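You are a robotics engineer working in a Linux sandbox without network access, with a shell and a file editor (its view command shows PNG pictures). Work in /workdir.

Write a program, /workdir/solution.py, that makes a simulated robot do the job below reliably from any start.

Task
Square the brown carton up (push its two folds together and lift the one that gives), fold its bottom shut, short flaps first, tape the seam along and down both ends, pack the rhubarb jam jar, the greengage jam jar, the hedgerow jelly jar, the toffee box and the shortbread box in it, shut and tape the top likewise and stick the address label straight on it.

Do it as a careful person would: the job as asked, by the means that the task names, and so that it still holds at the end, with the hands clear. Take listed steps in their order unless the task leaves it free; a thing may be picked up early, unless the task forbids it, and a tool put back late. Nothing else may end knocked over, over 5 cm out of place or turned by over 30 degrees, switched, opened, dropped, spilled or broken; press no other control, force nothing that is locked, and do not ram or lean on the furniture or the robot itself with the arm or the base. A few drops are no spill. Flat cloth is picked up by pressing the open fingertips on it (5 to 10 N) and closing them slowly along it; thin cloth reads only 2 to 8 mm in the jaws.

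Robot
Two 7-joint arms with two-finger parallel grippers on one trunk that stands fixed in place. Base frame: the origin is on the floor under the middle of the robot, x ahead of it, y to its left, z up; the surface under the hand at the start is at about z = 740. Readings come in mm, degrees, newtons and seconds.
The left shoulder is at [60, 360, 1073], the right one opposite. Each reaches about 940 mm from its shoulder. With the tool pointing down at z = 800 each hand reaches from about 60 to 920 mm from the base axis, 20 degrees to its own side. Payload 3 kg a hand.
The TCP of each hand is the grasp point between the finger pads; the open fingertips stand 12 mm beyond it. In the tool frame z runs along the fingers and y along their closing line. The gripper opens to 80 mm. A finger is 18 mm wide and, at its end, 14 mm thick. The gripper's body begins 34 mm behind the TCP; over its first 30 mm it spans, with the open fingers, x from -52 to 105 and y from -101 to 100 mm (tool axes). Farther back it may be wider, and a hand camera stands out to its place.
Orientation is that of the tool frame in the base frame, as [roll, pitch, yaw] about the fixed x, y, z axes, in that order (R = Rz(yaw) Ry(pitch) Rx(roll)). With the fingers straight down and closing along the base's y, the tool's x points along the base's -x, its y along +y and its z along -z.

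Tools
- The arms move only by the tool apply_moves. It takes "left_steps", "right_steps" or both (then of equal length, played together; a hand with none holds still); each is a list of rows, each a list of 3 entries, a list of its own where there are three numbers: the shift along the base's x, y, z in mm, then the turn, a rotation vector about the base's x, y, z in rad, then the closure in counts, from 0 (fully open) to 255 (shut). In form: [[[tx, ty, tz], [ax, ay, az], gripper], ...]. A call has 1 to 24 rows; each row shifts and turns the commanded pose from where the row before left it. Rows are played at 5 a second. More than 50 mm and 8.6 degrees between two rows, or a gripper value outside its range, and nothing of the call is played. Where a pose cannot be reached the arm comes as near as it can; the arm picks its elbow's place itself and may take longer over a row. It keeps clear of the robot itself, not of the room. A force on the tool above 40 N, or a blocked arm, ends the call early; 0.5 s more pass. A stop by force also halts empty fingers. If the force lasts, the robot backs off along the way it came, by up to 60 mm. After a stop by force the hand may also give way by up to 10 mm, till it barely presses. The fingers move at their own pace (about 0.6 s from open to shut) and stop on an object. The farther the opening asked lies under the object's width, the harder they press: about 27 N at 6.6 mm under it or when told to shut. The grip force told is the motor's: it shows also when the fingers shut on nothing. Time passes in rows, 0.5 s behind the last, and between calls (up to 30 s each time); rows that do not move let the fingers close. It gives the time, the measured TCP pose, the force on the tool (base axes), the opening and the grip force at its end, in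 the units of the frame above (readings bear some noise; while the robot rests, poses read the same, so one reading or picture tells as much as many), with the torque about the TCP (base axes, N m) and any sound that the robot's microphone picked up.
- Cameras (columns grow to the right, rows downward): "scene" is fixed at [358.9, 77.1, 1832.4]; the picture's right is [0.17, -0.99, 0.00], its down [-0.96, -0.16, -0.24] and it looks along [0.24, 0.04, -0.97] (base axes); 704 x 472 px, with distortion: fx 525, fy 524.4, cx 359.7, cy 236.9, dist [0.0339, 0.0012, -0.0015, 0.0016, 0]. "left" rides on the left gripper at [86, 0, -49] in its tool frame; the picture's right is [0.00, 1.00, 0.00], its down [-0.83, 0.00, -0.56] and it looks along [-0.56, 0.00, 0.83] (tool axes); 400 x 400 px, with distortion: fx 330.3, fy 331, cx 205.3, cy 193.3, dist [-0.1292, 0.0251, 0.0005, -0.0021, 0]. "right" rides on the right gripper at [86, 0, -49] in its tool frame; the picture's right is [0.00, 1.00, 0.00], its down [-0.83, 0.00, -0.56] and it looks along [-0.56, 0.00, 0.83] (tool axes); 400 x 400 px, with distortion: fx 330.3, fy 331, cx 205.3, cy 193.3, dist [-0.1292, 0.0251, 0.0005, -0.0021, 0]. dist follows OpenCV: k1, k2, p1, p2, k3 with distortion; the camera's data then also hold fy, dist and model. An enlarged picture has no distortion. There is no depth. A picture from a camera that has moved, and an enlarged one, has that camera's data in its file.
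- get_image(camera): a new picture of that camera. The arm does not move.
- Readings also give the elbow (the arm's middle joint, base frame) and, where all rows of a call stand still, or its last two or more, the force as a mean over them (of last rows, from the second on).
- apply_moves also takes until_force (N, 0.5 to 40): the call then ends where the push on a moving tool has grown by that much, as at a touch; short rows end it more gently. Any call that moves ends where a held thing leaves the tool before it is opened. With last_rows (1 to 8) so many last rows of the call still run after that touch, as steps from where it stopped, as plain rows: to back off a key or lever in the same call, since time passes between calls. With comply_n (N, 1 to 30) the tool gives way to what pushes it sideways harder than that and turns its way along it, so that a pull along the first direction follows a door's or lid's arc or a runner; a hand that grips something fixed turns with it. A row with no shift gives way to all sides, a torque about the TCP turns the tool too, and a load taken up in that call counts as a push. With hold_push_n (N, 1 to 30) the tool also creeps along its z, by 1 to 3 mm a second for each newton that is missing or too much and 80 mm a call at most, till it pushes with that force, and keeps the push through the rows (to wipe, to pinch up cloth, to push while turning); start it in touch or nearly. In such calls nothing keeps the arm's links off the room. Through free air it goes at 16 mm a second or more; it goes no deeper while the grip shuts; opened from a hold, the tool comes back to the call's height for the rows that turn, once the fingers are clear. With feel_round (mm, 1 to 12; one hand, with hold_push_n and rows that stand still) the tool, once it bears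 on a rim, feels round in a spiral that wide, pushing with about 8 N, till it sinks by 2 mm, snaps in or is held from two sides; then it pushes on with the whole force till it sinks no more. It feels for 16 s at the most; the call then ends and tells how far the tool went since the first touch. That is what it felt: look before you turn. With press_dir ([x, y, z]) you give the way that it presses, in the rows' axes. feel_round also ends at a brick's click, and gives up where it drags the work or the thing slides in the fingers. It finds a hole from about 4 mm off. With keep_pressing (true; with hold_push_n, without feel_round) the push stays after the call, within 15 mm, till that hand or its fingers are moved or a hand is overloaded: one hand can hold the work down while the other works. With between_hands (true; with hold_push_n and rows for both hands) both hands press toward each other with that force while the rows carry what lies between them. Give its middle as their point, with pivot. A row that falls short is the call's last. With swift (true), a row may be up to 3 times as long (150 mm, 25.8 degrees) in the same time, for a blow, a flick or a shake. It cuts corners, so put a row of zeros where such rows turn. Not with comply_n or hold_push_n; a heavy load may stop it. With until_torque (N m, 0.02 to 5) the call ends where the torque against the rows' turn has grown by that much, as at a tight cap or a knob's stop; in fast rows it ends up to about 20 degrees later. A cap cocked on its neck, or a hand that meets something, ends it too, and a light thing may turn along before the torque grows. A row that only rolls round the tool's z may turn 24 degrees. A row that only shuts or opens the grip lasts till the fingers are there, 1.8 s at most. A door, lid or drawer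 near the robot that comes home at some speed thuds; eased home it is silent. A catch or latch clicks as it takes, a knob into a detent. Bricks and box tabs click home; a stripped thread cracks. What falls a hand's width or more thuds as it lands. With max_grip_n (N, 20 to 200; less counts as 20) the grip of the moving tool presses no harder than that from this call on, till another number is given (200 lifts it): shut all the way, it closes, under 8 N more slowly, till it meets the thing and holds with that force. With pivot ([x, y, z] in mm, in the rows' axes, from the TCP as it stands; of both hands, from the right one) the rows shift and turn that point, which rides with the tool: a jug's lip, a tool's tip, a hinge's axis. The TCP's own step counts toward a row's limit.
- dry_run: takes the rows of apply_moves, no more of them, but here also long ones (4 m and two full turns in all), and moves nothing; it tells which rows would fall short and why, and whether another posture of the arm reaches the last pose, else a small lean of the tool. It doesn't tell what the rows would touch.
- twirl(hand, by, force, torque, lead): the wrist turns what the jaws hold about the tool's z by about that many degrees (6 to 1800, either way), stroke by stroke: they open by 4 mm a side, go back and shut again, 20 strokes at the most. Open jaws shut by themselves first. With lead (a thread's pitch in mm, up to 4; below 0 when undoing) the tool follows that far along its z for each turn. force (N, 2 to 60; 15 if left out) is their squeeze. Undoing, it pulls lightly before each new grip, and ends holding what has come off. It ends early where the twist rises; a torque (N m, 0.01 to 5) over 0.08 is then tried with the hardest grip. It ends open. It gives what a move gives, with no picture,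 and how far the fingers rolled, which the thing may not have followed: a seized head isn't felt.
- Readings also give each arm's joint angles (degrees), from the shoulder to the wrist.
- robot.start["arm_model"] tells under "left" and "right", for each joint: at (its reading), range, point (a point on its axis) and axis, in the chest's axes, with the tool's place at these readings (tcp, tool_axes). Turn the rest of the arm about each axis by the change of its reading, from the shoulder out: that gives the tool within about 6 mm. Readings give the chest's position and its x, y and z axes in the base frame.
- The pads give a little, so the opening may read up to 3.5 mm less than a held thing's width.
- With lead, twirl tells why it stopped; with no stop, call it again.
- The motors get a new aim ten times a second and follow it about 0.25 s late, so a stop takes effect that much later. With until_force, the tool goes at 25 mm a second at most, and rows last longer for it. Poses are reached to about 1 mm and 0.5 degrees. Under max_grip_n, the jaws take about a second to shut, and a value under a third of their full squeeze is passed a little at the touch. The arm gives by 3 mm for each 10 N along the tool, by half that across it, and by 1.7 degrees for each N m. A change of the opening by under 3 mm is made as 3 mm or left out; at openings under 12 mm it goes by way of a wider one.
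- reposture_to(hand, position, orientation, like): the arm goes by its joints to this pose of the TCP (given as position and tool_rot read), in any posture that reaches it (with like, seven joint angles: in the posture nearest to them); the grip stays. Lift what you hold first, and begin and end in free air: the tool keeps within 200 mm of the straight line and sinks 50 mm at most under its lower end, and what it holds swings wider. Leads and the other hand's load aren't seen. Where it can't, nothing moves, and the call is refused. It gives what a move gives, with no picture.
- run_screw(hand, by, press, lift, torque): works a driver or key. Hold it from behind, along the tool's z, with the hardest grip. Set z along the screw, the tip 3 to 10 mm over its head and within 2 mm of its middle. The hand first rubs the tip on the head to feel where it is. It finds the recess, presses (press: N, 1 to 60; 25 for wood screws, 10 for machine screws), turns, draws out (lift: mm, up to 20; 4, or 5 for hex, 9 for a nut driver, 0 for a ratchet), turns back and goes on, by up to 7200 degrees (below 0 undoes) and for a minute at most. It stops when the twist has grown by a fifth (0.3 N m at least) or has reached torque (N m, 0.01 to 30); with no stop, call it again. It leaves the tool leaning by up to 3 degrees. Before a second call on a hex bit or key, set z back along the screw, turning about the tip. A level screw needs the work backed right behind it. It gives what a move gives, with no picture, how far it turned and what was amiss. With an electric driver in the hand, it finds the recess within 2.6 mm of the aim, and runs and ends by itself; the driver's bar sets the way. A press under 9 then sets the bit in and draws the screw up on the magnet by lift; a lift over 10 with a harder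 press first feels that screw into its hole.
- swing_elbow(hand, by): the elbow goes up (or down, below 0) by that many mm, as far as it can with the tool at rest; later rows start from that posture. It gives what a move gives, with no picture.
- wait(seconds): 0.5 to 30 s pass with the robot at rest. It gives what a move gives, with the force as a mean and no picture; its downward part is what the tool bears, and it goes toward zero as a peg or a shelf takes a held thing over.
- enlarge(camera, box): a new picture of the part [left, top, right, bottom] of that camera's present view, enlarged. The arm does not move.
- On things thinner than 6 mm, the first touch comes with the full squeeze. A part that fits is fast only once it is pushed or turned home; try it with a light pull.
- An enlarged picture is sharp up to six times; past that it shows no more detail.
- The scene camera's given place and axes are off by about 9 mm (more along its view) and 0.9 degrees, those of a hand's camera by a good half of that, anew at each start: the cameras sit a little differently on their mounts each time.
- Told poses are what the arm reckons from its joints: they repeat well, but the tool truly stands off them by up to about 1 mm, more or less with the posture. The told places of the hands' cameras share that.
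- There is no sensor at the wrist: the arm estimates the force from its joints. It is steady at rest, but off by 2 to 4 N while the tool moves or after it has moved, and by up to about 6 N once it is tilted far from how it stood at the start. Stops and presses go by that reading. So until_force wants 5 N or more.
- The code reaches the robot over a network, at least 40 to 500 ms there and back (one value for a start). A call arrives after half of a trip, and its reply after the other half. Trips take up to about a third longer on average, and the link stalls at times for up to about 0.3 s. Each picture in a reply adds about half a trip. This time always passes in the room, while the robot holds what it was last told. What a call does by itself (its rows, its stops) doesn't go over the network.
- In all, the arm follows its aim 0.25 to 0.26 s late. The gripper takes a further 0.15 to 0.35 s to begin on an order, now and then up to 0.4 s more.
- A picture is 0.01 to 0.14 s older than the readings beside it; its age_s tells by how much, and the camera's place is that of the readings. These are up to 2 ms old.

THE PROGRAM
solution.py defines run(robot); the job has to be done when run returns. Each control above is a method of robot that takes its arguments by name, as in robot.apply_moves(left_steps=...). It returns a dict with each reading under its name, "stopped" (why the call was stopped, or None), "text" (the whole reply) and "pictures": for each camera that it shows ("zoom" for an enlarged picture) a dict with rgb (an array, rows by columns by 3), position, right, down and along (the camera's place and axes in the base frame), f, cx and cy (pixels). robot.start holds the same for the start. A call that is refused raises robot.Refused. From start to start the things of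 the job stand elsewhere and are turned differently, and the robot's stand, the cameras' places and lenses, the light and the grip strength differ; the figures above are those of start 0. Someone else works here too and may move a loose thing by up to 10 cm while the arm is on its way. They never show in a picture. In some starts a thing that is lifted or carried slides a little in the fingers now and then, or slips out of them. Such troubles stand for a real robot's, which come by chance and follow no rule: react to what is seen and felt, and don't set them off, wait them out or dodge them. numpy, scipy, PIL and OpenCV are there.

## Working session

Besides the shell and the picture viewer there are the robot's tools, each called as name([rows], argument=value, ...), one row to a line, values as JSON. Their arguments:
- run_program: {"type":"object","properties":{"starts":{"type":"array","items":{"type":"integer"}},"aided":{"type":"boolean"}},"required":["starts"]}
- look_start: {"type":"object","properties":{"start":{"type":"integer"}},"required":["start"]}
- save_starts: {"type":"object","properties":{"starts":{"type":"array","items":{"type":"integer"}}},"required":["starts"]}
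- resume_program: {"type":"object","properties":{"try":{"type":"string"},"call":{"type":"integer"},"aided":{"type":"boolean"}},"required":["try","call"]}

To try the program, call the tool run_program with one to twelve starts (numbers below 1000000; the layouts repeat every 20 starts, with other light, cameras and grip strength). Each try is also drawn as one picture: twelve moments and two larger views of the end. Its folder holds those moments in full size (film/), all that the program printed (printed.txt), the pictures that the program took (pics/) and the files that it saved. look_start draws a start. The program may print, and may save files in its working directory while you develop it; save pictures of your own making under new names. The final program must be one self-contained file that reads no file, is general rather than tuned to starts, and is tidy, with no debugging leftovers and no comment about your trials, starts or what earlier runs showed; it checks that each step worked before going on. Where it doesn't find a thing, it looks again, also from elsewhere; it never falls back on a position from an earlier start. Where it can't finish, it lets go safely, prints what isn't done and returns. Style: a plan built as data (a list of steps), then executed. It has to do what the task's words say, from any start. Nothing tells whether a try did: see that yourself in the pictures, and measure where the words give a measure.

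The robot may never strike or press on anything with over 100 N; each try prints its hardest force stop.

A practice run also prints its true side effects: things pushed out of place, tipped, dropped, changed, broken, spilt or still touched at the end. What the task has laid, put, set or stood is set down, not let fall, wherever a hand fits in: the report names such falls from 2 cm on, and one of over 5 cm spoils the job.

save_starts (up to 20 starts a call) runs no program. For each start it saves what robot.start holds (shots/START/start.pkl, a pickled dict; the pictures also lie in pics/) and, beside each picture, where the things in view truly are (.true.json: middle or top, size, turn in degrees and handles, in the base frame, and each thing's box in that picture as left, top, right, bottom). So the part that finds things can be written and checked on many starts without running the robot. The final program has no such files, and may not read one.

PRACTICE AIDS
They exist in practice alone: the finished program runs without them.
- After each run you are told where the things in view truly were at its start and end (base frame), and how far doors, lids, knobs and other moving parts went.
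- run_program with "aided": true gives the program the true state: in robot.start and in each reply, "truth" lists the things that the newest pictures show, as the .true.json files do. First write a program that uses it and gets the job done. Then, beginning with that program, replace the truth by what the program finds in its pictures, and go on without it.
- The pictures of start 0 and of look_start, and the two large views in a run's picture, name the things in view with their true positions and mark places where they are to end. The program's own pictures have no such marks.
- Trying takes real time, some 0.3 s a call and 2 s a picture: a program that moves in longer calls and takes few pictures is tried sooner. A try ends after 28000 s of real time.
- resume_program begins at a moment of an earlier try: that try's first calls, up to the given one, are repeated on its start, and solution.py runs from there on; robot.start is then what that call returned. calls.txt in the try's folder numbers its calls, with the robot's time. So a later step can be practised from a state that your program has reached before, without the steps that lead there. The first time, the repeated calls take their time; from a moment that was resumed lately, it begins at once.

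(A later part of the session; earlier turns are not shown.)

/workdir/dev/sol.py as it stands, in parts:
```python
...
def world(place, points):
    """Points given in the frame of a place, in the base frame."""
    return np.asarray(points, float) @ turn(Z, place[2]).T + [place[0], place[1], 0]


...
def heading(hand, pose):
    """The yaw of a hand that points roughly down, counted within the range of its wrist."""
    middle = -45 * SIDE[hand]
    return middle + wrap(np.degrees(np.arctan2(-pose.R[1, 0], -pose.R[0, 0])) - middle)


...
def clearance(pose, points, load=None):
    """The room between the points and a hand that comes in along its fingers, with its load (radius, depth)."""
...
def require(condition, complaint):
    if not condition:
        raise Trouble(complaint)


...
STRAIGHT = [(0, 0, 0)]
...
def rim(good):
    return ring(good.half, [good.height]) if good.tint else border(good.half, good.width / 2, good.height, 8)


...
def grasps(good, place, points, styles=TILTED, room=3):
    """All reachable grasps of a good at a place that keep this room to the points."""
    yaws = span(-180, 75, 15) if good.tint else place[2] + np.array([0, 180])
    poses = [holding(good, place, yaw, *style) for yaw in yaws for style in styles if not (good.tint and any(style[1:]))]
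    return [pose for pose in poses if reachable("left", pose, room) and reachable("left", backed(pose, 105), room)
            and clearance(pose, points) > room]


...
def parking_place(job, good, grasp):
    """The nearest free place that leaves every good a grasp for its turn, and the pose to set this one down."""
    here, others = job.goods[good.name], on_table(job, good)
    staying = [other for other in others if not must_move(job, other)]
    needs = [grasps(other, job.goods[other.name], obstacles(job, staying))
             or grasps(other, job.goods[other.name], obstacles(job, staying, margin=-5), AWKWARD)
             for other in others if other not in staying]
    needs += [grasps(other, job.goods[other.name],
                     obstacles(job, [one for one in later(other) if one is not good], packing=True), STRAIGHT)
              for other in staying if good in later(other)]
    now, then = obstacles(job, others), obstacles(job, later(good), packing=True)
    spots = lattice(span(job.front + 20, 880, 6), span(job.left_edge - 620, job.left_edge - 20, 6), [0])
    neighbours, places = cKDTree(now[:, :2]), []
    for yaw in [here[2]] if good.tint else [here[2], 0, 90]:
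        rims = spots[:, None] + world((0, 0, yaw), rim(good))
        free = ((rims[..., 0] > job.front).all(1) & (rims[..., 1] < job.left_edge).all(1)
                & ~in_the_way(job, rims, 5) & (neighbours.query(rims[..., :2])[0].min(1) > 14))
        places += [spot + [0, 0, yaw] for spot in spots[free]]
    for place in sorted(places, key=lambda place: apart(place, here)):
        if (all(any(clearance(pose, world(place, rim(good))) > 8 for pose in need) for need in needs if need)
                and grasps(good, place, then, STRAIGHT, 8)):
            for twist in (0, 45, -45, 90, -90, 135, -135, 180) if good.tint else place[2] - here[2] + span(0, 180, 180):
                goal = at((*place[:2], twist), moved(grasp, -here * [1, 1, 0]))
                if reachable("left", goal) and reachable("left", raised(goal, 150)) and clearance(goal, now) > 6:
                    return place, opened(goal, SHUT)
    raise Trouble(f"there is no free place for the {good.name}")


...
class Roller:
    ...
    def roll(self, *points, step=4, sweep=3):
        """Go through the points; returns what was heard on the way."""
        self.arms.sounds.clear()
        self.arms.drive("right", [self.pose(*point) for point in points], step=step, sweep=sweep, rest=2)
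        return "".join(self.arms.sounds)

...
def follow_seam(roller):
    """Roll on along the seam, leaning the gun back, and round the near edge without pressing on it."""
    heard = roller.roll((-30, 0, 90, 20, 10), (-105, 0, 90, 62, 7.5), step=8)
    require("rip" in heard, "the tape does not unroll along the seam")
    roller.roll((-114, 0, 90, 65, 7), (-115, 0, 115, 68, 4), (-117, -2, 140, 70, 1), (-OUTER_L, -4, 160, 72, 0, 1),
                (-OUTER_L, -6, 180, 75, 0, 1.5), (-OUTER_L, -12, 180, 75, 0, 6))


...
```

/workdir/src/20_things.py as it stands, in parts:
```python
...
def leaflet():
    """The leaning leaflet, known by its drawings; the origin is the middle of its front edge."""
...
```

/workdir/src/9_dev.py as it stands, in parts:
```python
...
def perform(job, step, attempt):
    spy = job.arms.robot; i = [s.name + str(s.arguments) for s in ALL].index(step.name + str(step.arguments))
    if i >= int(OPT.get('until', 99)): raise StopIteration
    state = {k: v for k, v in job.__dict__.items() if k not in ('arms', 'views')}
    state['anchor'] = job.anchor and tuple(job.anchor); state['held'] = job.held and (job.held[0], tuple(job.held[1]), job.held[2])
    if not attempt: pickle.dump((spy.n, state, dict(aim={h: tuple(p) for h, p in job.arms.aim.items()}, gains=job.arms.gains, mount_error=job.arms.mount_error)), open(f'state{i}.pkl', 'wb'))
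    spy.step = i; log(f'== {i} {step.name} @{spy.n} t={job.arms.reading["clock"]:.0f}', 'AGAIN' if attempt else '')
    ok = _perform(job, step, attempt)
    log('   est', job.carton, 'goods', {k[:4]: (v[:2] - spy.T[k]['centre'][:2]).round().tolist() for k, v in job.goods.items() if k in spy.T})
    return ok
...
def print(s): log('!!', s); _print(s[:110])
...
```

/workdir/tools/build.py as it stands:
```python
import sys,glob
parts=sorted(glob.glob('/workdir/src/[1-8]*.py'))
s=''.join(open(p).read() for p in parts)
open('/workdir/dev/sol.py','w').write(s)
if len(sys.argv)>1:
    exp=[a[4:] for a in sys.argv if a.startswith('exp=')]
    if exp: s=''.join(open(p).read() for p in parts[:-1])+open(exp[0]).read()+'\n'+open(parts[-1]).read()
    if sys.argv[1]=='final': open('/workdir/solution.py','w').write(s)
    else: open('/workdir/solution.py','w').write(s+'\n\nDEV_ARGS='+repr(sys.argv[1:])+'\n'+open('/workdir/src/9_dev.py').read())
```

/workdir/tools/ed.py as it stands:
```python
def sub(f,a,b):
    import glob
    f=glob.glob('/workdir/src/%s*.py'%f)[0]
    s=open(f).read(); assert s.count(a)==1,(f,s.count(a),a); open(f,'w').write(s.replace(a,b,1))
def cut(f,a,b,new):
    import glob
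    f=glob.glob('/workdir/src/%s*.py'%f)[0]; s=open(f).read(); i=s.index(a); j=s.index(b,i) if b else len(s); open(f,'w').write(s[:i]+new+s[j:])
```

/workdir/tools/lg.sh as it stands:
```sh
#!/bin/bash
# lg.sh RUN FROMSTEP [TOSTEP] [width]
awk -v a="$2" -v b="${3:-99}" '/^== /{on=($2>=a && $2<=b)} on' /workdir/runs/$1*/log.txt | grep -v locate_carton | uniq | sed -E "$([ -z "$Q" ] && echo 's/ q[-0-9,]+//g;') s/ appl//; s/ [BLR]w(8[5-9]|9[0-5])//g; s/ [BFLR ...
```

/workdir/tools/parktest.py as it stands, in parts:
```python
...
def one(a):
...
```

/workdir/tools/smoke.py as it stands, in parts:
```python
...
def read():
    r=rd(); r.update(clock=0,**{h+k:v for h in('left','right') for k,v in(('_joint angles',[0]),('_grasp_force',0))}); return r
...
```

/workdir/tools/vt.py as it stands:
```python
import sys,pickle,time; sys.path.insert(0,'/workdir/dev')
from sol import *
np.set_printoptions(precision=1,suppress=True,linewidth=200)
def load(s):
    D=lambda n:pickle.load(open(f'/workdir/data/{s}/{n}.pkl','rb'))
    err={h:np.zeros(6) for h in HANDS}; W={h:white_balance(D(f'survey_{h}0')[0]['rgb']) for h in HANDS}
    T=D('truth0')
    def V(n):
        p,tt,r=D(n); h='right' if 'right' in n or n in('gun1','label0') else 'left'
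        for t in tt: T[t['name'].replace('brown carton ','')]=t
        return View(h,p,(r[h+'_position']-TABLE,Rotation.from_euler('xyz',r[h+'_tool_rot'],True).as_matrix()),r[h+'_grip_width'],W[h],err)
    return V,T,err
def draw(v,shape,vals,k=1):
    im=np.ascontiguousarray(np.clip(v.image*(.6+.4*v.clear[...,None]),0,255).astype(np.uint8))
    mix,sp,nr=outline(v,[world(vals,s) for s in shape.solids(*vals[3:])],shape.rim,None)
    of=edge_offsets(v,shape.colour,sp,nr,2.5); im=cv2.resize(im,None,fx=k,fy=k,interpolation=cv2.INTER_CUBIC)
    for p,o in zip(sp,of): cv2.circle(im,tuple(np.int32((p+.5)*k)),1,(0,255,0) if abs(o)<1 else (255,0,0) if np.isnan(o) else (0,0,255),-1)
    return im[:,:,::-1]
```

```bash
cd /workdir; cat tools/parktest.py; cat tools/movetest.py | head -50
```

```text
import sys; sys.path.insert(0,'/workdir/tools')
from vt import *
import sol,os
from multiprocessing import Pool
def base(s):
    f=f'/workdir/data/park{s}.pkl'
    if os.path.exists(f): return pickle.load(open(f,'rb'))
    V,T,err=load(s); S=[V(f'survey_{h}{i}') for i in(0,1) for h in HANDS]; [V(f'cal_right{i}') for i in range(3)]; [V('good_'+g.name[:4]) for g in GOODS]; d={}
    d['front'],d['left_edge']=table_edges(S); job=type('J',(),d); t=T['brown carton']; d['carton']=np.r_[world([*t['centre'][:2],t['yaw']+90],[0,-80,0])[:2],t['yaw']+90]
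    d['gun']=search(S,tape_gun(),table_spots(job,950,550,10))[0]; d['leaflet']=search(S,leaflet(),table_spots(job,750,200,8)+[200,0])[0]
    d['label'],d['sc']=search(S,label_feeder(),table_spots(job,975,800,8)); d['goods']={g.name:np.r_[T[g.name]['centre'][:2],0 if g.tint else T[g.name]['yaw']] for g in GOODS}
    pickle.dump(d,open(f,'wb')); return d
def one(a):
    s,seed=a; job=type('J',(),base(s)); job.packing=False; rng=np.random.default_rng(seed); k=seed>0; t0=time.time()
    job.front+=k*rng.normal()*4; job.left_edge+=k*rng.normal()*4; job.leaflet=job.leaflet+k*rng.normal(size=3)*[8,8,2]; job.gun=job.gun+k*rng.normal(size=3)*5
    job.goods={n:p+k*rng.normal(size=3)*[1.5,1.5,0] for n,p in job.goods.items()}
    src=open('/workdir/dev/sol.py').read(); a=src.index("    y = job.gun[1] + 424"); exec('if 1:\n'+src[a:src.index('\n\n',a)],{**globals(),'job':job}); out=[]
    def aside(job,good):
        g=choose_grasp(job,good); require(g,'no grasp '+good.name); p,goal=parking_place(job,good,g); job.goods[good.name]=p+k*rng.normal(size=3)*[1.5,1.5,0]; out.append(f"{good.name[0]}{'T' if g.R[2,2]>-.99 else ''}{p[0]:.0f},{p[1]:.0f}")
    sol.set_aside=aside; ok=True
    try: make_room(job,0)
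    except Trouble as x: out.append(str(x).upper()); ok=False
    return ok,len(out),' '.join(map(str,[s,seed,'tab %.0f %.0f'%(job.front,job.left_edge),job.squaring_spot[:2].round(),job.taping_spot[:2].round(),*out,'%.0fs'%(time.time()-t0)]))
with Pool(os.cpu_count()) as p:
    p.map(base,range(20)); R=p.map(one,[(s,k) for s in range(20) for k in range(int(sys.argv[1]))])
print(sum(r[0] for r in R),len(R),'moves',np.bincount([r[1] for r in R]))
for r in R:
    if not r[0] or r[1]>6 or 'v' in sys.argv: print(r[2])
import sys; sys.path.insert(0,'/workdir/tools')
from vt import *
import sol,os,collections,copy
from multiprocessing import Pool
def base(s): return pickle.load(open(f'/workdir/data/park{s}.pkl','rb'))
def one(s):
    job=type('J',(),base(s)); job.packing=False; rng=np.random.default_rng(s); out=[]
    src=open('/workdir/dev/sol.py').read(); a=src.index("    y = job.gun[1] + 424"); exec('if 1:\n'+src[a:src.index('\n\n',a)],{**globals(),'job':job})
    def aside(job,good):
        g=choose_grasp(job,good); p,goal=parking_place(job,good,g); job.goods[good.name]=p; out.append(f"{good.name[0]} t{np.degrees(np.arccos(-g.R[2,2].clip(-1,1))):.0f} o{g.opening:.0f}")
    sol.set_aside=aside; make_room(job,0); res=[]; job.packing=True; job.carton=job.taping_spot
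    for good in GOODS:
        keep=dict(job.goods); home=job.goods[good.name]; oth=obstacles(job,later(good),True,0); tree=cKDTree(oth[:,:2]); n=0
        while n<5:
            a=rng.uniform(0,360); p=home+rng.uniform(50,100)*np.array([cos(a),sin(a),0]); r=world(p,rim(good))
            l=local(job.leaflet,r); c=local(job.taping_spot,r)
            if tree.query(r[:,:2])[0].min()<10 or r[:,0].min()<job.front or r[:,1].max()>job.left_edge or ((l[:,0]>0)&(abs(l[:,1])<210)).any() or ((abs(c[:,0])<120)&(abs(c[:,1])<165)).any(): continue
            n+=1; job.goods[good.name]=p; out.clear(); ok=True
            try: make_room(job,0,[good])
            except Trouble as x: ok=False; out.append(str(x))
            res.append((ok,len(out),s,good.name[:4],p.round(),out[:2]+out[2:][-1:])); job.goods=dict(keep)
        del job.goods[good.name]
    return res
with Pool(os.cpu_count()) as p: R=sum(p.map(one,range(20)),[])
print(sorted(collections.Counter(r[:2] for r in R).items()))
for r in R:
    if not r[0] or r[1]>1: print(r)
```

resume_program(try="075_start68", call=166, aided=true)

```text
start 68: the program ran to its end; ended at 590 s after 85 calls; force stops 0; side effects: none; picture: runs/076_start68/film.png
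truly, at the start (base frame, mm): brown carton middle [481.0, 81.0, 742.0], turned -71.0 degrees; rhubarb jam jar middle [578.0, 411.0, 771.0], turned 45.0 degrees; brown carton inside top [439.0, 66.0, 823.0], turned -71.0 degrees; greengage jam jar middle [456.0, 341.0, 771.0], turned -47.0 degrees; hedgerow jelly jar middle [707.0, -53.0, 771.0], turned -180.0 degrees; toffee box middle [723.0, 356.0, 770.0], turned 65.0 degrees; shortbread box middle [680.0, 213.0, 767.0], turned 37.0 degrees; brown carton back top flap middle [620.0, -40.0, 751.0], turned to 0.0 degrees (shut 90.0, open 0.0); brown carton back wall middle [534.0, -70.0, 751.0], turned to 178.0 degrees (shut 90.0, open 0.0); red tape gun middle [566.0, -308.0, 769.0], turned 6.0 degrees; carton leaflet middle [879.0, 42.0, 873.0], turned -96.0 degrees; brown carton left top flap middle [552.0, 143.0, 748.0], turned to 0.0 degrees (shut 90.0, open 0.0); brown carton back bottom flap middle [448.0, -100.0, 751.0], turned to 0.0 degrees (shut 90.0, open 0.0); brown carton left wall middle [469.0, 114.0, 748.0], turned to 2.0 degrees (shut 90.0, open 0.0); brown carton front top flap middle [567.0, 111.0, 742.0], turned to 0.0 degrees (shut 90.0, open 0.0); brown carton left bottom flap middle [387.0, 85.0, 748.0], turned to 0.0 degrees (shut 90.0, open 0.0)
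truly, at the end (base frame, mm): brown carton middle [570.0, 215.0, 871.0], turned 170.0 degrees; rhubarb jam jar middle [578.0, 411.0, 771.0], turned 45.0 degrees; brown carton inside top [557.0, 135.0, 916.0], turned 170.0 degrees; greengage jam jar middle [455.0, 384.0, 771.0], turned -47.0 degrees; hedgerow jelly jar middle [666.0, 379.0, 771.0], turned 180.0 degrees; toffee box middle [723.0, 356.0, 770.0], turned 65.0 degrees; shortbread box middle [815.0, 345.0, 767.0], turned -90.0 degrees; address label middle [554.0, -471.0, 815.0], turned -90.0 degrees; brown carton left bottom flap middle [630.0, 123.0, 918.0], turned to 90.0 degrees (shut 90.0, open 0.0); brown carton left wall middle [670.0, 115.0, 871.0], turned to 88.2 degrees (shut 90.0, open 0.0); brown carton front bottom flap middle [563.0, 175.0, 922.0], turned to 90.3 degrees (shut 90.0, open 0.0); brown carton back bottom flap middle [545.0, 95.0, 922.0], turned to 90.3 degrees (shut 90.0, open 0.0); brown carton back wall middle [539.0, 55.0, 871.0], turned to 91.8 degrees (shut 90.0, open 0.0); brown carton right bottom flap middle [479.0, 146.0, 918.0], turned to 90.0 degrees (shut 90.0, open 0.0); brown carton left top flap middle [670.0, 115.0, 784.0], turned to 0.0 degrees (shut 90.0, open 0.0); carton leaflet middle [879.0, 42.0, 873.0], turned -96.0 degrees
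truly, parts that move: brown carton back top flap turns from 90 (shut) to 0 (open) degrees: 0 at the start, -0.5 to 1.2 on the way, 0.6 at the end; brown carton back wall turns from 90 (shut) to 0 (open) degrees: 178 at the start, 49.5 to 178 on the way, 91.8 at the end; brown carton left top flap turns from 90 (shut) to 0 (open) degrees: 0 at the start, 0 to 0.1 on the way, 0 at the end; brown carton back bottom flap turns from 90 (shut) to 0 (open) degrees: 0 at the start, -0.3 to 90.3 on the way, 90.3 at the end; brown carton left wall turns from 90 (shut) to 0 (open) degrees: 2 at the start, 2 to 130.5 on the way, 88.2 at the end; brown carton front top flap turns from 90 (shut) to 0 (open) degrees: 0 at the start, 0 to 1.7 on the way, 0.5 at the end; brown carton left bottom flap turns from 90 (shut) to 0 (open) degrees: 0 at the start, 0 to 141.8 on the way, 90 at the end; brown carton front bottom flap turns from 90 (shut) to 0 (open) degrees: 0 at the start, 0 to 90.3 on the way, 90.3 at the end
stopped
```

```bash
cd /workdir; tools/lg.sh 076 11 13 200 | sed -n '25,200p'
```

```text
273 feel:1455 |r 712,110,301 F-1,-2,-3 w22g27 <red -31,17,0 t91> (569,216,871 y170.0 t90) 
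274 feel:1455 |r 709,110,301 F-1,-2,-2 w22g27 <red -31,17,-0 t91> (569,216,871 y170.0 t90) 
275 feel:1455 |r 706,110,301 F-0,-2,-3 w22g27 <red -31,17,-0 t91> (569,216,871 y170.0 t90) 
276 feel:1455 |r 703,110,301 F2,-2,-3 w22g27 <red -31,17,-0 t91> (569,216,871 y170.0 t90) 
277 start_tape:1468 |r 692,111,327 F5,-3,-2 w23g27 <red -30,19,-0 t91> (569,216,871 y170.0 t90) ['heard: rip'] 
278 start_tape:1470 |r 690,112,348 F5,-2,-3 w23g27 <red -31,19,0 t91> (569,216,871 y170.0 t90) ['heard: rip'] 
279 start_tape:1471 |r 693,112,371 F0,-1,-3 w22g27 <red -32,17,0 t91> (569,216,871 y170.0 t90) 
280 feel:1455 |r 693,112,371 F1,-1,-3 w22g27 <red -32,17,0 t91> (569,216,871 y170.0 t90) 
281 feel:1455 |r 693,112,369 F1,-1,2 w22g27 <red -32,18,1 t91> (569,216,871 y170.0 t90) 
282 feel:1455 |r 693,112,369 F2,-1,6 w22g27 <red -32,17,0 t91> (569,216,871 y170.0 t90) ['heard: rip'] 
283 start_tape:1474 |r 628,125,369 F2,-2,11 w22g27 <red -32,17,-1 t91> (569,216,871 y170.0 t90) ['heard: rip, rip'] 
284 tape_seam:1520 |l 554,237,239 F-1,-1,1 w80 (569,216,871 y170.0 t90) 
285 tape_seam:1520 |l 564,209,202 F0,0,2 w80 (569,216,871 y170.0 t90) 
286 tape_seam:1523 |l 566,210,198 F0,-1,17 w80 (569,216,871 y170.0 t90) 
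287 follow_seam:1479 |r 444,158,351 F0,-1,11 w23g27 <red -29,20,-0 t90> (569,216,871 y170.0 t90) ['heard: rip, rip, rip'] 
288 follow_seam:1479 |r 310,181,300 F-0,-2,2 w23g27 <red -31,19,-1 t90> (569,216,871 y170.0 t90) ['heard: rip, rip, rip'] 
289 follow_seam:1481 |r 261,190,250 F1,-2,-3 w22g27 <red -31,18,-0 t90> (569,216,871 y170.0 t90) ['heard: rip'] 
290 tape_seam:1526 |l 620,125,201 F0,-1,0 w70 (569,216,871 y170.0 t90) 
291 tape_seam:1527 |l 621,125,196 F-6,0,18 w70 (570,215,872 y170.0 t90) 
292 feel:1455 |r 261,190,250 F0,-1,-3 w22g27 <red -31,18,-0 t90> (570,215,872 y170.0 t90) 
293 feel:1455 |r 263,190,249 F-0,-1,-3 w22g27 <red -31,17,-1 t90> (570,215,872 y170.0 t90) 
294 feel:1455 |r 266,189,250 F-1,-0,-4 w22g27 <red -32,18,-1 t90> (570,215,872 y170.0 t90) 
295 feel:1455 |r 270,188,250 F-1,-1,-4 w22g27 <red -31,18,-0 t90> (570,215,872 y170.0 t90) ['heard: rip'] 
296 feel:1455 |r 271,188,250 F-5,-1,-3 w22g27 <red -31,17,-1 t90> (570,215,872 y170.0 t90) 
297 end_tape:1489 |r 279,188,222 F-7,-0,-2 w22g27 <red -32,16,-1 t90> (571,215,871 y170.0 t90) ['heard: rip'] 
298 end_tape:1493 |r 345,175,283 F-4,-0,-4 w23g27 <red -31,16,-1 t89> (571,215,871 y170.0 t90) ['heard: snap'] 
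299 end_tape:1498 |r 302,183,279 F-1,-2,-2 w23g27 <red -32,15,-1 t89> (571,215,871 y170.0 t90) 
300 end_tape:1499 |r 284,186,419 F-1,-1,-4 w23g27 <red -31,16,-1 t89> (571,215,871 y170.0 t90) 
301 tape_seam:1529 |l 598,393,345 F1,-2,-1 w80 (570,215,871 y170.0 t90) 
 est [551.9 138.1 -10.2]
== 12 put the tape gun back @301 t=548 
302 carry_gun:1405 |r 520,-252,240 F-2,-0,-4 w22g27 <red -31,17,-0 t17> (570,215,871 y170.0 t90) 
303 carry_gun:1405 |r 535,-293,63 F-1,-1,-4 w22g27 <red -31,17,0 t1> (570,215,871 y170.0 t90) 
304 set_down:583 |r 535,-293,29 F-1,1,-2 w22g27 <red -31,18,-0 t0> (570,215,871 y170.0 t90) 
305 release_gun:1375 |r 529,-293,179 F-0,0,-0 w80 (570,215,871 y170.0 t90) 
306 grip_handle:1359 |r 526,-293,75 F-2,1,-0 w80 (570,215,871 y170.0 t90) 
307 grip_handle:1360 |r 526,-293,45 F-1,-0,0 w80 (570,215,871 y170.0 t90) 
308 grip_handle:1361 |r 536,-293,45 F-2,1,0 w32 (570,215,871 y170.0 t90) 
309 grip_handle:1362 |r 536,-293,46 F-1,1,2 w22g27 <red -31,18,17 t0> (570,215,871 y170.0 t90) 
310 slide_gun:1382 |r 535,-327,46 F-1,4,4 w22g27 <red -31,17,17 t0> (570,215,871 y170.0 t90) 
311 release_gun:1375 |r 529,-328,179 F-1,0,1 w80 (570,215,871 y170.0 t90) 
 fit red [ 559.1 -310.5 0.5] -> [ 561.4 -306.4 7.2] [71]
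 est [551.9 138.1 -10.2]
== 13 check the bottom tape @312 t=571 
 fit card [551.9 138.1 -10.2 90. 90. 90. 90. ] -> [552.8 136.8 -9.6 84.4 83.8 72.4 78.7] [81 64]
 fit card [551.9 138.1 -15.2 90. 90. 90. 90. ] -> [552.7 136.8 -9.5 84. 83.6 72.3 126. ] [79 60]
 flaps (90, 90, 90, 90) [0. 0. 0. 0.]
320 check_tape:1577 repo |r 451,-400,370 F-1,1,0 w80 (570,215,871 y170.0 t90) 
321 tape_contrast:1566 |l 395,164,317 F1,0,-0 w80 (570,215,871 y170.0 t90) 
 tape (-1, 36) [66 65 64 63 59 61 60 59 57 56 54 35 68 66 65 62 61 60 60]
323 tape_contrast:1566 |l 676,117,316 F0,-2,0 w80 (570,215,871 y170.0 t90) 
324 tape_contrast:1566 |l 712,112,317 F0,-1,-0 w80 (570,215,871 y170.0 t90) 
 tape (1, 36) [21 25 31 34 38 45 48 51 55 56 58 66 23 23 20 21 22 21 20]
 est [552.8 136.8 -9.6]
```

```bash
cd /workdir; head -24 runs/076_start68/log.txt | sed -E 's/ q[-0-9,]+//g; s/ [BLR]w(8[5-9]|9[0-5])//g' | cut -c1-220; grep -n "^==" runs/075_start68/log.txt | sed -n 10,14p; ls runs/075_start68/*.pkl | wc -l
```

```text
== 11 tape the bottom @240 t=414 
241 locate_carton:748 appl |l 458,110,202 F1,-1,7 w79 |r 534,-189,331 F-0,1,1 w80 (547,193,871 y179.0 t90) Bb82 Fb83 Lb90  
242 locate_carton:751 repo |l 442,331,404 F0,-1,1 w80 (569,217,871 y170.0 t90) Bb51 Fb51 Lb88  
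243 locate_carton:752 appl |l 442,331,404 F1,-1,0 w80 (569,217,871 y170.0 t90) Bb51 Fb51 Lb88  
245 locate_carton:751 repo |r 441,-105,404 F-1,0,1 w80 (569,217,871 y170.0 t90) Bb51 Fb51 Lb88 Rb88  
246 locate_carton:752 appl |r 442,-105,403 F-1,1,1 w80 (569,217,871 y170.0 t90) Bb51 Fb51 Lb88 Rb88  
   fit card [543.4 112.7  -1.9  90.   90.   90.   90. ] -> [552.  137.3 -10.3  72.8  56.9  54.   55.2] [61 48]
   fit card [551.4 136.7  -6.9  90.   90.   90.   90. ] -> [551.5 137.4 -10.1  67.1  65.4  54.   54. ] [58 50]
248 tape_seam:1507 appl |l 468,151,279 F-0,-1,-1 w50 |r 499,-159,330 F-1,1,1 w80 (569,217,871 y170.0 t90) Bb51 Fb51 Lb88 Rb88  
249 hold_shut:1236 appl |l 469,152,196 F-1,0,18 w49 (569,216,871 y170.0 t90) Bb90 Fb90 Lb90 Rb90  
250 hold_shut:1236 appl |l 469,152,196 F-1,0,18 w49 (569,216,871 y170.0 t90) Bb90 Fb90 Lb90 Rb90  
251 locate_carton:748 appl |r 499,-159,330 F-0,1,1 w80 (569,216,871 y170.0 t90) Bb90 Fb90 Lb90 Rb90  
252 locate_carton:751 repo |r 451,-81,404 F-1,0,1 w80 (569,216,871 y170.0 t90) Bb90 Fb90 Lb90 Rb90  
253 locate_carton:752 appl |r 451,-81,404 F-1,0,1 w80 (569,216,871 y170.0 t90) Bb90 Fb90 Lb90 Rb90  
255 locate_carton:751 repo |r 614,-95,404 F-0,0,0 w80 (569,216,871 y170.0 t90) Bb90 Fb90 Lb90 Rb90  
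256 locate_carton:752 appl |r 613,-95,404 F-0,0,0 w80 (569,216,871 y170.0 t90) Bb90 Fb90 Lb90 Rb90  
   fit card [552.  137.3 -10.3  90.   90.   90.   90. ] -> [552.  138.  -10.2 105.8  84.2  89.3  88.2] [55 73]
   fit card [552.  137.3 -15.3  90.   90.   90.   90. ] -> [551.9 138.1 -10.2  84.3  84.3  89.8  88.1] [56 74]
   flaps (90, 90, 90, 90) [0. 0. 0. 0.]
258 take_gun:1391 appl |r 537,-325,179 F-1,1,1 w80 (569,216,871 y170.0 t90) Bb90 Fb90 Lb90 Rb90  
   fit red [ 565.5 -308.5    0.9] -> [ 562.1 -307.5    6.5] [75]
260 grip_handle:1359 appl |r 528,-328,74 F-1,-0,2 w80 (569,216,871 y170.0 t90) Bb90 Fb90 Rb90  
261 grip_handle:1360 appl |r 527,-328,45 F-2,-0,1 w80 (569,216,871 y170.0 t90) Bb90 Fb90 Rb90  
262 grip_handle:1361 appl |r 536,-328,45 F-2,-0,1 w32 (569,216,871 y170.0 t90) Bb90 Fb90 Rb90  
154:== 8 fold the short bottom flaps @134 t=290 
169:== 9 swing the seam into line @146 t=341 
185:== 10 fold the long bottom flaps @159 t=365 
194:== 11 tape the bottom @166 t=414 
250:== 12 put the tape gun back @219 t=533 
31
```

```bash
cd /workdir; python3 - <<'E'
import sys; sys.path.insert(0,'tools')
from ed import *
sub('9_', "if not attempt: pickle.dump", "if not os.path.exists(f'state{i}.pkl'): pickle.dump")
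s=open('tools/parktest.py').read()
s=s.replace("for s in range(20) for k in range(int(sys.argv[1]))","for s in eval(os.environ.get('L','range(20)')) for k in range(int(sys.argv[1]))")
open('tools/parktest.py','w').write(s)
E
python3 tools/build.py tries=3 from=075_start68:10 until=12; nproc; L=[13] timeout 560 python3 tools/parktest.py 150 | tail
```

```text
2
146 150 moves [  0   0   0   0   1 149]
13 13 tab 263 380 [500.  15.] [500. 110.] g356,348 h657,306 s729,336 r820,348 THERE IS NO FREE PLACE FOR THE TOFFEE BOX 4s
13 26 tab 248 380 [500.   6.] [500. 110.] g352,348 h658,306 s718,336 THERE IS NO FREE PLACE FOR THE RHUBARB JAM JAR 3s
13 55 tab 259 380 [500.  13.] [500. 110.] g357,348 h658,306 s730,336 r820,342 THERE IS NO FREE PLACE FOR THE TOFFEE BOX 3s
13 101 tab 253 384 [500.  15.] [500. 110.] g363,352 h658,304 s718,340 r802,358 THERE IS NO FREE PLACE FOR THE TOFFEE BOX 4s
```

resume_program(try="075_start68", call=159, aided=true)

```text
start 68: the program ran to its end; ended at 533 s after 61 calls; force stops 0; side effects: parcel gun is still touched; picture: runs/077_start68/film.png
truly, at the start (base frame, mm): brown carton middle [481.0, 81.0, 742.0], turned -71.0 degrees; rhubarb jam jar middle [578.0, 411.0, 771.0], turned 45.0 degrees; brown carton inside top [439.0, 66.0, 823.0], turned -71.0 degrees; greengage jam jar middle [456.0, 341.0, 771.0], turned -47.0 degrees; hedgerow jelly jar middle [707.0, -53.0, 771.0], turned -180.0 degrees; toffee box middle [723.0, 356.0, 770.0], turned 65.0 degrees; shortbread box middle [680.0, 213.0, 767.0], turned 37.0 degrees; brown carton back top flap middle [620.0, -40.0, 751.0], turned to 0.0 degrees (shut 90.0, open 0.0); brown carton back wall middle [534.0, -70.0, 751.0], turned to 178.0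 degrees (shut 90.0, open 0.0); red tape gun middle [566.0, -308.0, 769.0], turned 6.0 degrees; carton leaflet middle [879.0, 42.0, 873.0], turned -96.0 degrees; brown carton left top flap middle [552.0, 143.0, 748.0], turned to 0.0 degrees (shut 90.0, open 0.0); brown carton back bottom flap middle [448.0, -100.0, 751.0], turned to 0.0 degrees (shut 90.0, open 0.0); brown carton left wall middle [469.0, 114.0, 748.0], turned to 2.0 degrees (shut 90.0, open 0.0); brown carton front top flap middle [567.0, 111.0, 742.0], turned to 0.0 degrees (shut 90.0, open 0.0); brown carton left bottom flap middle [387.0, 85.0, 748.0], turned to 0.0 degrees (shut 90.0, open 0.0)
truly, at the end (base frame, mm): brown carton middle [547.0, 192.0, 871.0], turned 179.0 degrees; rhubarb jam jar middle [578.0, 411.0, 771.0], turned 45.0 degrees; brown carton inside top [545.0, 110.0, 916.0], turned 179.0 degrees; greengage jam jar middle [455.0, 384.0, 771.0], turned -47.0 degrees; hedgerow jelly jar middle [666.0, 379.0, 771.0], turned 180.0 degrees; toffee box middle [723.0, 356.0, 770.0], turned 65.0 degrees; shortbread box middle [815.0, 345.0, 767.0], turned -90.0 degrees; address label middle [554.0, -471.0, 815.0], turned -90.0 degrees; red tape gun middle [302.0, 121.0, 1147.0], turned -3.0 degrees; brown carton front bottom flap middle [546.0, 151.0, 922.0], turned to 90.3 degrees (shut 90.0, open 0.0); brown carton right bottom flap middle [467.0, 111.0, 918.0], turned to 90.0 degrees (shut 90.0, open 0.0); brown carton left bottom flap middle [619.0, 109.0, 918.0], turned to 90.0 degrees (shut 90.0, open 0.0); brown carton right wall middle [426.0, 112.0, 871.0], turned to 88.6 degrees (shut 90.0, open 0.0); brown carton back bottom flap middle [541.0, 69.0, 922.0], turned to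 90.3 degrees (shut 90.0, open 0.0); brown carton front top flap middle [547.0, 191.0, 780.0], turned to 0.6 degrees (shut 90.0, open 0.0); brown carton left wall middle [660.0, 107.0, 871.0], turned to 88.6 degrees (shut 90.0, open 0.0)
truly, parts that move: brown carton back top flap turns from 90 (shut) to 0 (open) degrees: 0 at the start, 0 to 1.1 on the way, 0.8 at the end; brown carton back wall turns from 90 (shut) to 0 (open) degrees: 178 at the start, 49.5 to 178 on the way, 91.4 at the end; brown carton left top flap turns from 90 (shut) to 0 (open) degrees: 0 at the start, 0 to 0.1 on the way, 0 at the end; brown carton back bottom flap turns from 90 (shut) to 0 (open) degrees: 0 at the start, -0.3 to 90.3 on the way, 90.3 at the end; brown carton left wall turns from 90 (shut) to 0 (open) degrees: 2 at the start, 2 to 130.5 on the way, 88.6 at the end; brown carton front top flap turns from 90 (shut) to 0 (open) degrees: 0 at the start, 0 to 1 on the way, 0.6 at the end; brown carton left bottom flap turns from 90 (shut) to 0 (open) degrees: 0 at the start, 0 to 141.8 on the way, 90 at the end; brown carton front bottom flap turns from 90 (shut) to 0 (open) degrees: 0 at the start, 0 to 90.3 on the way, 90.3 at the end
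stopped
```

```bash
cd /workdir; tools/lg.sh 077 11 13 200 | tail -22
```

```text
200 feel:1455 |r 684,106,367 F-0,-2,9 w22g27 <red -30,17,-1 t91> (546,191,871 y179.0 t90) 
201 start_tape:1474 |r 618,109,367 F1,-2,11 w22g27 <red -30,18,-0 t91> (546,191,871 y179.0 t90) ['heard: rip, rip'] 
202 tape_seam:1520 |l 530,210,238 F-1,0,1 w80 (546,192,871 y179.0 t90) 
203 tape_seam:1520 |l 543,185,202 F-0,0,1 w80 (546,192,871 y179.0 t90) 
204 tape_seam:1523 |l 545,186,198 F-0,0,18 w80 (546,192,871 y179.0 t90) 
205 follow_seam:1479 |r 432,116,350 F0,-2,13 w23g27 <red -28,20,-0 t91> (546,192,871 y179.0 t90) ['heard: rip, rip'] 
206 follow_seam:1479 |r 296,121,298 F-2,-1,1 w23g27 <red -30,19,-1 t90> (546,193,871 y179.0 t90) ['heard: rip, rip, rip'] 
207 follow_seam:1481 |r 246,124,248 F-0,-2,-2 w22g27 <red -30,18,-1 t90> (546,193,871 y179.0 t90) 
208 tape_seam:1526 |l 610,109,201 F1,-2,2 w70 (546,192,871 y179.0 t90) 
209 tape_seam:1527 |l 610,108,196 F-4,0,19 w70 (546,192,871 y179.0 t90) 
210 feel:1455 |r 246,124,248 F-1,-1,-2 w22g27 <red -31,18,-1 t90> (546,192,871 y179.0 t90) 
211 feel:1455 |r 249,124,248 F-1,-1,-2 w22g26 <red -31,18,-1 t90> (546,192,871 y179.0 t90) 
212 feel:1455 |r 252,124,247 F-1,-0,-2 w22g27 <red -30,18,-1 t90> (546,192,871 y179.0 t90) 
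213 feel:1455 |r 254,124,248 F-3,-0,-1 w22g27 <red -30,17,-1 t90> (546,192,871 y179.0 t90) 
214 feel:1455 |r 256,124,248 F-7,-0,-2 w22g27 <red -31,17,-1 t90> (547,191,872 y179.0 t90) ['heard: rip'] 
215 end_tape:1489 |r 265,124,219 F-7,-1,-1 w22g27 <red -31,16,-1 t90> (547,191,871 y179.0 t90) ['heard: rip'] 
216 end_tape:1493 |r 330,120,282 F-2,-1,-3 w23g27 <red -31,16,-1 t90> (547,191,871 y179.0 t90) 
217 end_tape:1493 |r 345,120,290 F-7,-2,1 w23g27 <red -31,16,-1 t90> (547,191,871 y179.0 t90) ['heard: snap'] 
218 end_tape:1498 |r 302,121,287 F0,-2,-4 w23g27 <red -31,15,-1 t90> (547,191,871 y179.0 t90) 
219 end_tape:1499 |r 269,122,417 F-1,-2,-2 w23g27 <red -31,16,-1 t90> (547,191,871 y179.0 t90) 
220 tape_seam:1529 |l 551,371,345 F-0,-1,-1 w80 (547,192,871 y179.0 t90) 
 est [540.2 112.9 -2.5]
```

```bash
cd /workdir; for d in runs/075* runs/077*; do echo $d; grep -E "follow_seam|start_tape:1474" $d/log.txt | sed -E 's/ q[-0-9,]+//g; s/ appl \|r//; s/\([^)]*\).*\[/[/; s/\([^)]*\).*//; s/heard: //; s/follow_seam:14//; s/start_tape:1474/\nS/; s/ <red[^>]*>//; s/ [-0-9]+,[-0-9]+,[0-9]+ F/ F/; s/^[0-9]+ //' | tr -d "'" | tr '\n' ' ' | sed 's/ S /\n   S /g; s/rip/r/g'; echo; done
```

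```text
runs/075_start43

   S F2,0,11 w22g40 [r, r]  79 F3,-0,14 w22g39 [r, r]  79 F0,-0,1 w22g40 [r, r]  81 F2,-1,-2 w22g40 [r]  
   S F3,0,8 w22g40 [r, r]  79 F3,-0,13 w23g40 [r, r]  79 F1,1,5 w22g41 [r, r, r]  81 F2,1,-3 w22g40  
runs/075_start52

   S F3,1,10 w22g28 [r, r]  79 F1,1,12 w23g28 [r, r]  79 F-1,1,0 w23g28 [r, r]  81 F0,1,-3 w22g28  
   S F2,-0,7 w22g28 [r, r]  79 F0,-0,11 w23g28 [r, r]  79 F2,0,-1 w22g28 [r, r, r]  81 F1,1,-4 w22g28  
runs/075_start55

   S F2,-0,14 w22g32 [r, r]  79 F2,0,15 w23g32 [r, r]  79 F0,0,4 w23g32 [r, r]  81 F1,0,1 w22g32 [r]  
   S F3,1,11 w22g32 [r, r]  79 F2,1,16 w23g32 [r, r]  79 F1,0,4 w23g31 [r, r]  81 F1,1,-0 w22g32 [r]  
runs/075_start56

   S F2,-1,14 w22g26 [r, r]  79 F2,-1,10 w23g26 [r, r, r]  79 F0,-1,0 w23g26 [r, r, r]  81 F2,0,-6 w22g26  
   S F3,-0,9 w22g25 [r, r]  79 F3,-1,9 w23g26 [r, r]  79 F0,-2,-1 w23g26 [r, r]  81 F1,-1,-4 w22g26  
runs/075_start58

   S F4,0,13 w22g27 [r, r]  79 F3,1,14 w23g28 [r, r]  79 F2,2,1 w23g27 [r, r]  81 F2,-0,-4 w22g27 [r]  
   S F4,1,9 w22g28 [r, r]  79 F3,0,9 w23g28 [r, r]  79 F3,1,0 w23g27 [r, r]  81 F2,1,-3 w22g27 [r]  
runs/075_start65

   S F8,-0,14 w22g22 [r, r]  79 F6,0,11 w23g22 [r, r]  79 F6,-1,1 w23g22 [r, r]  81 F4,2,-1 w22g22 [r]  
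   S F4,-0,10 w22g22 [r, r]  79 F4,-2,11 w23g22 [r, r]  79 F4,-1,1 w23g22 [r, r]  81 F4,-0,-1 w22g22 [r]  
runs/075_start68

   S F2,-2,11 w22g28 [r, r]  79 F-0,-1,13 w23g27 [r, r]  79 F-1,-1,1 w23g27 [r]  81 F-2,-3,-3 w22g27 [r]  
   S F2,-1,12 w22g27 [r, r]  79 F0,-2,13 w23g27 [r, r, r]  79 F0,-1,1 w23g27 [r, r, r]  81 F-0,-2,-2 w22g27  
   S F1,-2,7 w22g27 [r, r]  79 F-0,-1,12 w23g27 [r, r]  79 F1,-2,1 w23g27 [r, r]  81 F0,-1,-0 w22g27  
runs/075_start79

   S F2,-6,12 w22g31 [r, r]  79 F-1,-4,12 w23g32 [r, r]  79 F1,-3,0 w22g32 [r, r, r]  81 F-1,-4,-3 w22g33  
   S F0,-4,8 w22g32 [r, r]  79 F-1,-3,12 w23g32 [r, r]  79 F-0,-3,-2 w22g32 [r, r, r]  81 F-1,-5,-5 w22g32  
runs/077_start68

   S F1,-2,11 w22g27 [r, r]  79 F0,-2,13 w23g27 [r, r]  79 F-2,-1,1 w23g27 [r, r, r]  81 F-0,-2,-2 w22g27  
```

```bash
cd /workdir; python3 - <<'E'
import sys; sys.path.insert(0,'tools')
from ed import *
sub('70', '''    """Roll on along the seam, leaning the gun back, and round the near edge without pressing on it."""
    heard = roller.roll((-30, 0, 90, 20, 10), (-105, 0, 90, 62, 7.5), step=8)
    require("rip" in heard, "the tape does not unroll along the seam")
    roller.roll((-114''', '''    """Roll on along the seam, lean the gun back at its end, and round the near edge without pressing on it."""
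    heard = roller.roll((-30, 0, 90, 8, 10), (-109, 0, 90, 22, 10), step=8)
    require("rip" in heard, "the tape does not unroll along the seam")
    roller.roll((-106, 0, 90, 42, 8), (-106, 0, 90, 62, 7.5), step=8)
    roller.roll((-114''')
sub('55', "for yaw in [here[2]] if good.tint else [here[2], 0, 90]:", "for yaw in [here[2]] if good.tint else [here[2], 0, 90, 45, -45]:")
E
python3 tools/build.py; cat tools/mock.py | head -70; L=[13] timeout 560 python3 tools/parktest.py 110 | tail
```

```text
import sys; sys.path.insert(0,'/workdir/dev')
import warnings; warnings.simplefilter('ignore')
import os,types, traceback, collections, re
sol=types.ModuleType('sol'); sys.modules['sol']=sol; exec(compile(re.sub(r'if lags\[-1\] - min\(lags\) > 2','height = 11.5\n            if gap < 0',open('/workdir/dev/sol.py').read().replace('- HANDLE) > 3','- HANDLE) > 99')),'/workdir/dev/sol.py','exec'),sol.__dict__)
from sol import *
from kin import K, armdist
np.set_printoptions(precision=0,suppress=True,linewidth=200)
class Mock:
    class Refused(Exception): pass
    def __init__(s):
        s.P={h:[np.array([450.,SIDE[h]*400,1100]),down(),80] for h in HANDS}; s.q={h:K[h].ik(*s.P[h][:2],[0,0,0,130,0,50,0])[0] for h in HANDS}; s.start=s.read(); s.worst={}; s.n=0; s.hands=[]
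    def read(s):
        r={'stopped':None,'text':'heard: rip, snap','pictures':{}}
        for h,(p,R,w) in s.P.items(): r.update({h+'_position':(p).tolist(),h+'_tool_rot':Rotation.from_matrix(R).as_euler('xyz',True),h+'_grip_width':max(w,50),h+'_ft_force':[0,0,0]})
        return r
    def apply_moves(s,**kw):
        s.n+=1; rows={h:kw[h+'_steps'] for h in HANDS if h+'_steps' in kw}; fr=[f for f in traceback.extract_stack()[:-1] if f.name not in ('call','play','move','drive','both','grip','travel','roll')][-1]; key=f'{fr.name}:{fr.lineno}'
        for i in range(len(next(iter(rows.values())))):
            for h in rows:
                d,a,g=rows[h][i]; assert np.linalg.norm(d)<=50 and np.degrees(np.linalg.norm(a))<8.6
                s.P[h]=[s.P[h][0]+d,Rotation.from_rotvec(a).as_matrix()@s.P[h][1],80-g*80/255]
                q,e=K[h].ik(*s.P[h][:2],s.q[h],it=4,null=.02); s.q[h],e=K[h].ik(*s.P[h][:2],q,it=15)
                w=s.worst.setdefault(key,[0,(999,),None]); 
                if e>w[0]: w[0]=e; w[2]=(h,s.q[h].round())
            w[1]=min(w[1],armdist(s.q['left'],s.q['right'])[0])
        if 'v' in sys.argv and 'label' in key: print(key,s.q['right'].round(),(K['right'].fk(s.q['right'])[2][[3,5]]-TABLE).ravel())
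        return s.read()
    def reposture_to(s,hand,position,orientation,like):
        s.n+=1; s.P[hand][:2]=np.array(position),Rotation.from_euler('xyz',orientation,True).as_matrix(); s.q[hand],e=K[hand].ik(*s.P[hand][:2],like)
        if e>2: print('reposture fails',hand,position)
        return s.read()
    def wait(s,**k): s.n+=1; return s.read()
sol.share=lambda *a:(1,1); sol.require=lambda *a:None; sol.card_coverage=lambda *a:0
Arms.look=lambda s,h:None; sol.droop=lambda v:float(os.environ.get('D',0))
PLAN[:]=[p for p in PLAN if p.action is not check_tape]
sol.search=lambda v,sh,spots,yaws=None:(np.r_[spots.mean(0),0 if yaws is None else np.mean(yaws)],1)
sol.fit=lambda v,sh,g,*a,**k:(np.array(g,float),np.ones(1))
sol.pinpoint=lambda job,hand,name,shape,last,free=None:(last,None)
def go(front,gun,label,leaf,first=5):
    m=Mock(); job=Job(m); job.gun=np.array(gun,float); job.label=np.array(label,float); job.leaflet=np.array([leaf,0,0.]); job.front=front
    src=open('/workdir/dev/sol.py').read(); a=src.index("    y = job.gun[1] + 424"); exec('if 1:\n'+src[a:src.index('\n\n',a)],{**globals(),'job':job})
    job.carton=job.squaring_spot.copy(); job.goods={g.name:np.array([400+70*i,job.squaring_spot[1]+380,0]) for i,g in enumerate(GOODS)}
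    for st in PLAN[first:]: st.action(job,0,*st.arguments)
    print(job.squaring_spot,job.taping_spot,m.n,'calls')
    for k,w in m.worst.items():
        if w[0]>2 or w[1][0]<140: print('  ',k,'err %.0f'%w[0],'arms',w[1],w[2] if w[0]>2 else '')
if __name__=='__main__':
    for a in [(408,(615,-311,-1),(685,-470,0),835),(458,(688,-203,-2),(735,-370,0),900),(258,(537,-342,1),(519,-527,0),735),(308,(578,-157,5),(546,-329,0),770),(458,(619,-373,5),(685,-520,0),900)][:int(os.environ.get('N',9))]: go(*a)
106 110 moves [  0   0   0   0   1 109]
13 13 tab 263 380 [500.  15.] [500. 110.] g356,348 h657,306 s729,336 r820,348 THERE IS NO FREE PLACE FOR THE TOFFEE BOX 4s
13 26 tab 248 380 [500.   6.] [500. 110.] g352,348 h658,306 s718,336 THERE IS NO FREE PLACE FOR THE RHUBARB JAM JAR 4s
13 55 tab 259 380 [500.  13.] [500. 110.] g357,348 h658,306 s730,336 r820,342 THERE IS NO FREE PLACE FOR THE TOFFEE BOX 5s
13 101 tab 253 384 [500.  15.] [500. 110.] g363,352 h658,304 s718,340 r802,358 THERE IS NO FREE PLACE FOR THE TOFFEE BOX 5s
```

```bash
cd /workdir; python3 - <<'E'
import sys; sys.path.insert(0,'tools')
from ed import *
sub('55', "[here[2], 0, 90, 45, -45]:", "[here[2], 0, 90]:")
E
python3 tools/build.py; cat > /tmp/pk.py <<'E'
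import sys,os; sys.path.insert(0,'/workdir/tools')
src=open('/workdir/tools/parktest.py').read(); exec(src[:src.index('with Pool')])
def prof(f,e,a):
    if e=='return' and f.f_code.co_name=='parking_place' and a is None:
        L=f.f_locals; job,good=L['job'],L['good']; print('goods',{k[:4]:v.round() for k,v in job.goods.items()},'leaf',job.leaflet.round(),'staying',[g.name[:4] for g in L['staying']])
        P=L['places']; A=[p for p in P if all(any(clearance(pose, world(p, rim(good))) > 8 for pose in need) for need in L['needs'] if need)]
        B=[p for p in P if grasps(good,p,L['then'],STRAIGHT,8)]; C=[p for p in A if grasps(good,p,L['then'],STRAIGHT,8)]; C4=[p for p in A if grasps(good,p,L['then'],STRAIGHT,4)]
        print(len(P),len(A),len(B),len(C),len(C4)); g=L['grasp']; print('grasp',g.p.round(),g.R[:,2].round(2),heading('left',g))
        for n,Q in zip('PABC',(P,A,B,C)):
            Q=np.array(Q).reshape(-1,3); print(n,np.histogram(Q[:,0],np.arange(250,901,50))[0])
for seed in (13,26,101):
    sys.setprofile(prof); r=one((13,seed)); sys.setprofile(None); print(r)
E
timeout 500 python3 /tmp/pk.py; timeout 300 python3 tools/mock.py 2>&1 | grep -E "calls|follow|Error"
```

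```text
goods {'rhub': array([819., 346.,   0.]), 'gree': array([358., 348.,   0.]), 'hedg': array([656., 308.,   0.]), 'toff': array([661.,  99., -16.]), 'shor': array([730., 337.,  90.])} leaf [737.  25.   6.] staying ['rhub', 'gree', 'hedg', 'shor']
160 153 0 0 0
grasp [648. 102.  53.] [ 0.  0. -1.] -16.0
P [22 18  0  0  0  0  0  0  0 12 21 40 47]
A [22 18  0  0  0  0  0  0  0 12 21 40 40]
B [0 0 0 0 0 0 0 0 0 0 0 0 0]
C [0 0 0 0 0 0 0 0 0 0 0 0 0]
(False, 5, '13 13 tab 263 380 [500.  15.] [500. 110.] g356,348 h657,306 s729,336 r820,348 THERE IS NO FREE PLACE FOR THE TOFFEE BOX 5s')
goods {'rhub': array([359., 186.,   0.]), 'gree': array([353., 349.,   0.]), 'hedg': array([656., 303.,   0.]), 'toff': array([662.,  93., -16.]), 'shor': array([718., 339.,  90.])} leaf [738.  37.   6.] staying ['gree', 'hedg', 'shor']
312 312 0 0 7
grasp [359. 186.  55.] [ 0.  0. -1.] -45.0
P [68  6  0  0  0  0  0  0  0 16 57 94 71]
A [68  6  0  0  0  0  0  0  0 16 57 94 71]
B [0 0 0 0 0 0 0 0 0 0 0 0 0]
C [0 0 0 0 0 0 0 0 0 0 0 0 0]
(False, 4, '13 26 tab 248 380 [500.   6.] [500. 110.] g352,348 h658,306 s718,336 THERE IS NO FREE PLACE FOR THE RHUBARB JAM JAR 9s')
goods {'rhub': array([800., 358.,   0.]), 'gree': array([363., 350.,   0.]), 'hedg': array([658., 306.,   0.]), 'toff': array([666.,  95., -16.]), 'shor': array([719., 337.,  90.])} leaf [734.  31.   2.] staying ['rhub', 'gree', 'hedg', 'shor']
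350 321 0 0 0
grasp [653.  99.  53.] [ 0.  0. -1.] -16.0
P [111  32   0   0   0   0   6   1   0  12  26  44 118]
A [111  32   0   0   0   0   6   1   0  12  26  44  89]
B [0 0 0 0 0 0 0 0 0 0 0 0 0]
C [0 0 0 0 0 0 0 0 0 0 0 0 0]
(False, 5, '13 101 tab 253 384 [500.  15.] [500. 110.] g363,352 h658,304 s718,340 r802,358 THERE IS NO FREE PLACE FOR THE TOFFEE BOX 6s')
[573.  33.   0.] [540. 110.   0.] 298 calls
[600. 141.   0.] [572 110   0] 298 calls
[500.   2.   0.] [500. 107.   0.] 322 calls
[500. 187.   0.] [525. 143.   0.] 322 calls
[600. -29.   0.] [572.  76.   0.] 298 calls
```

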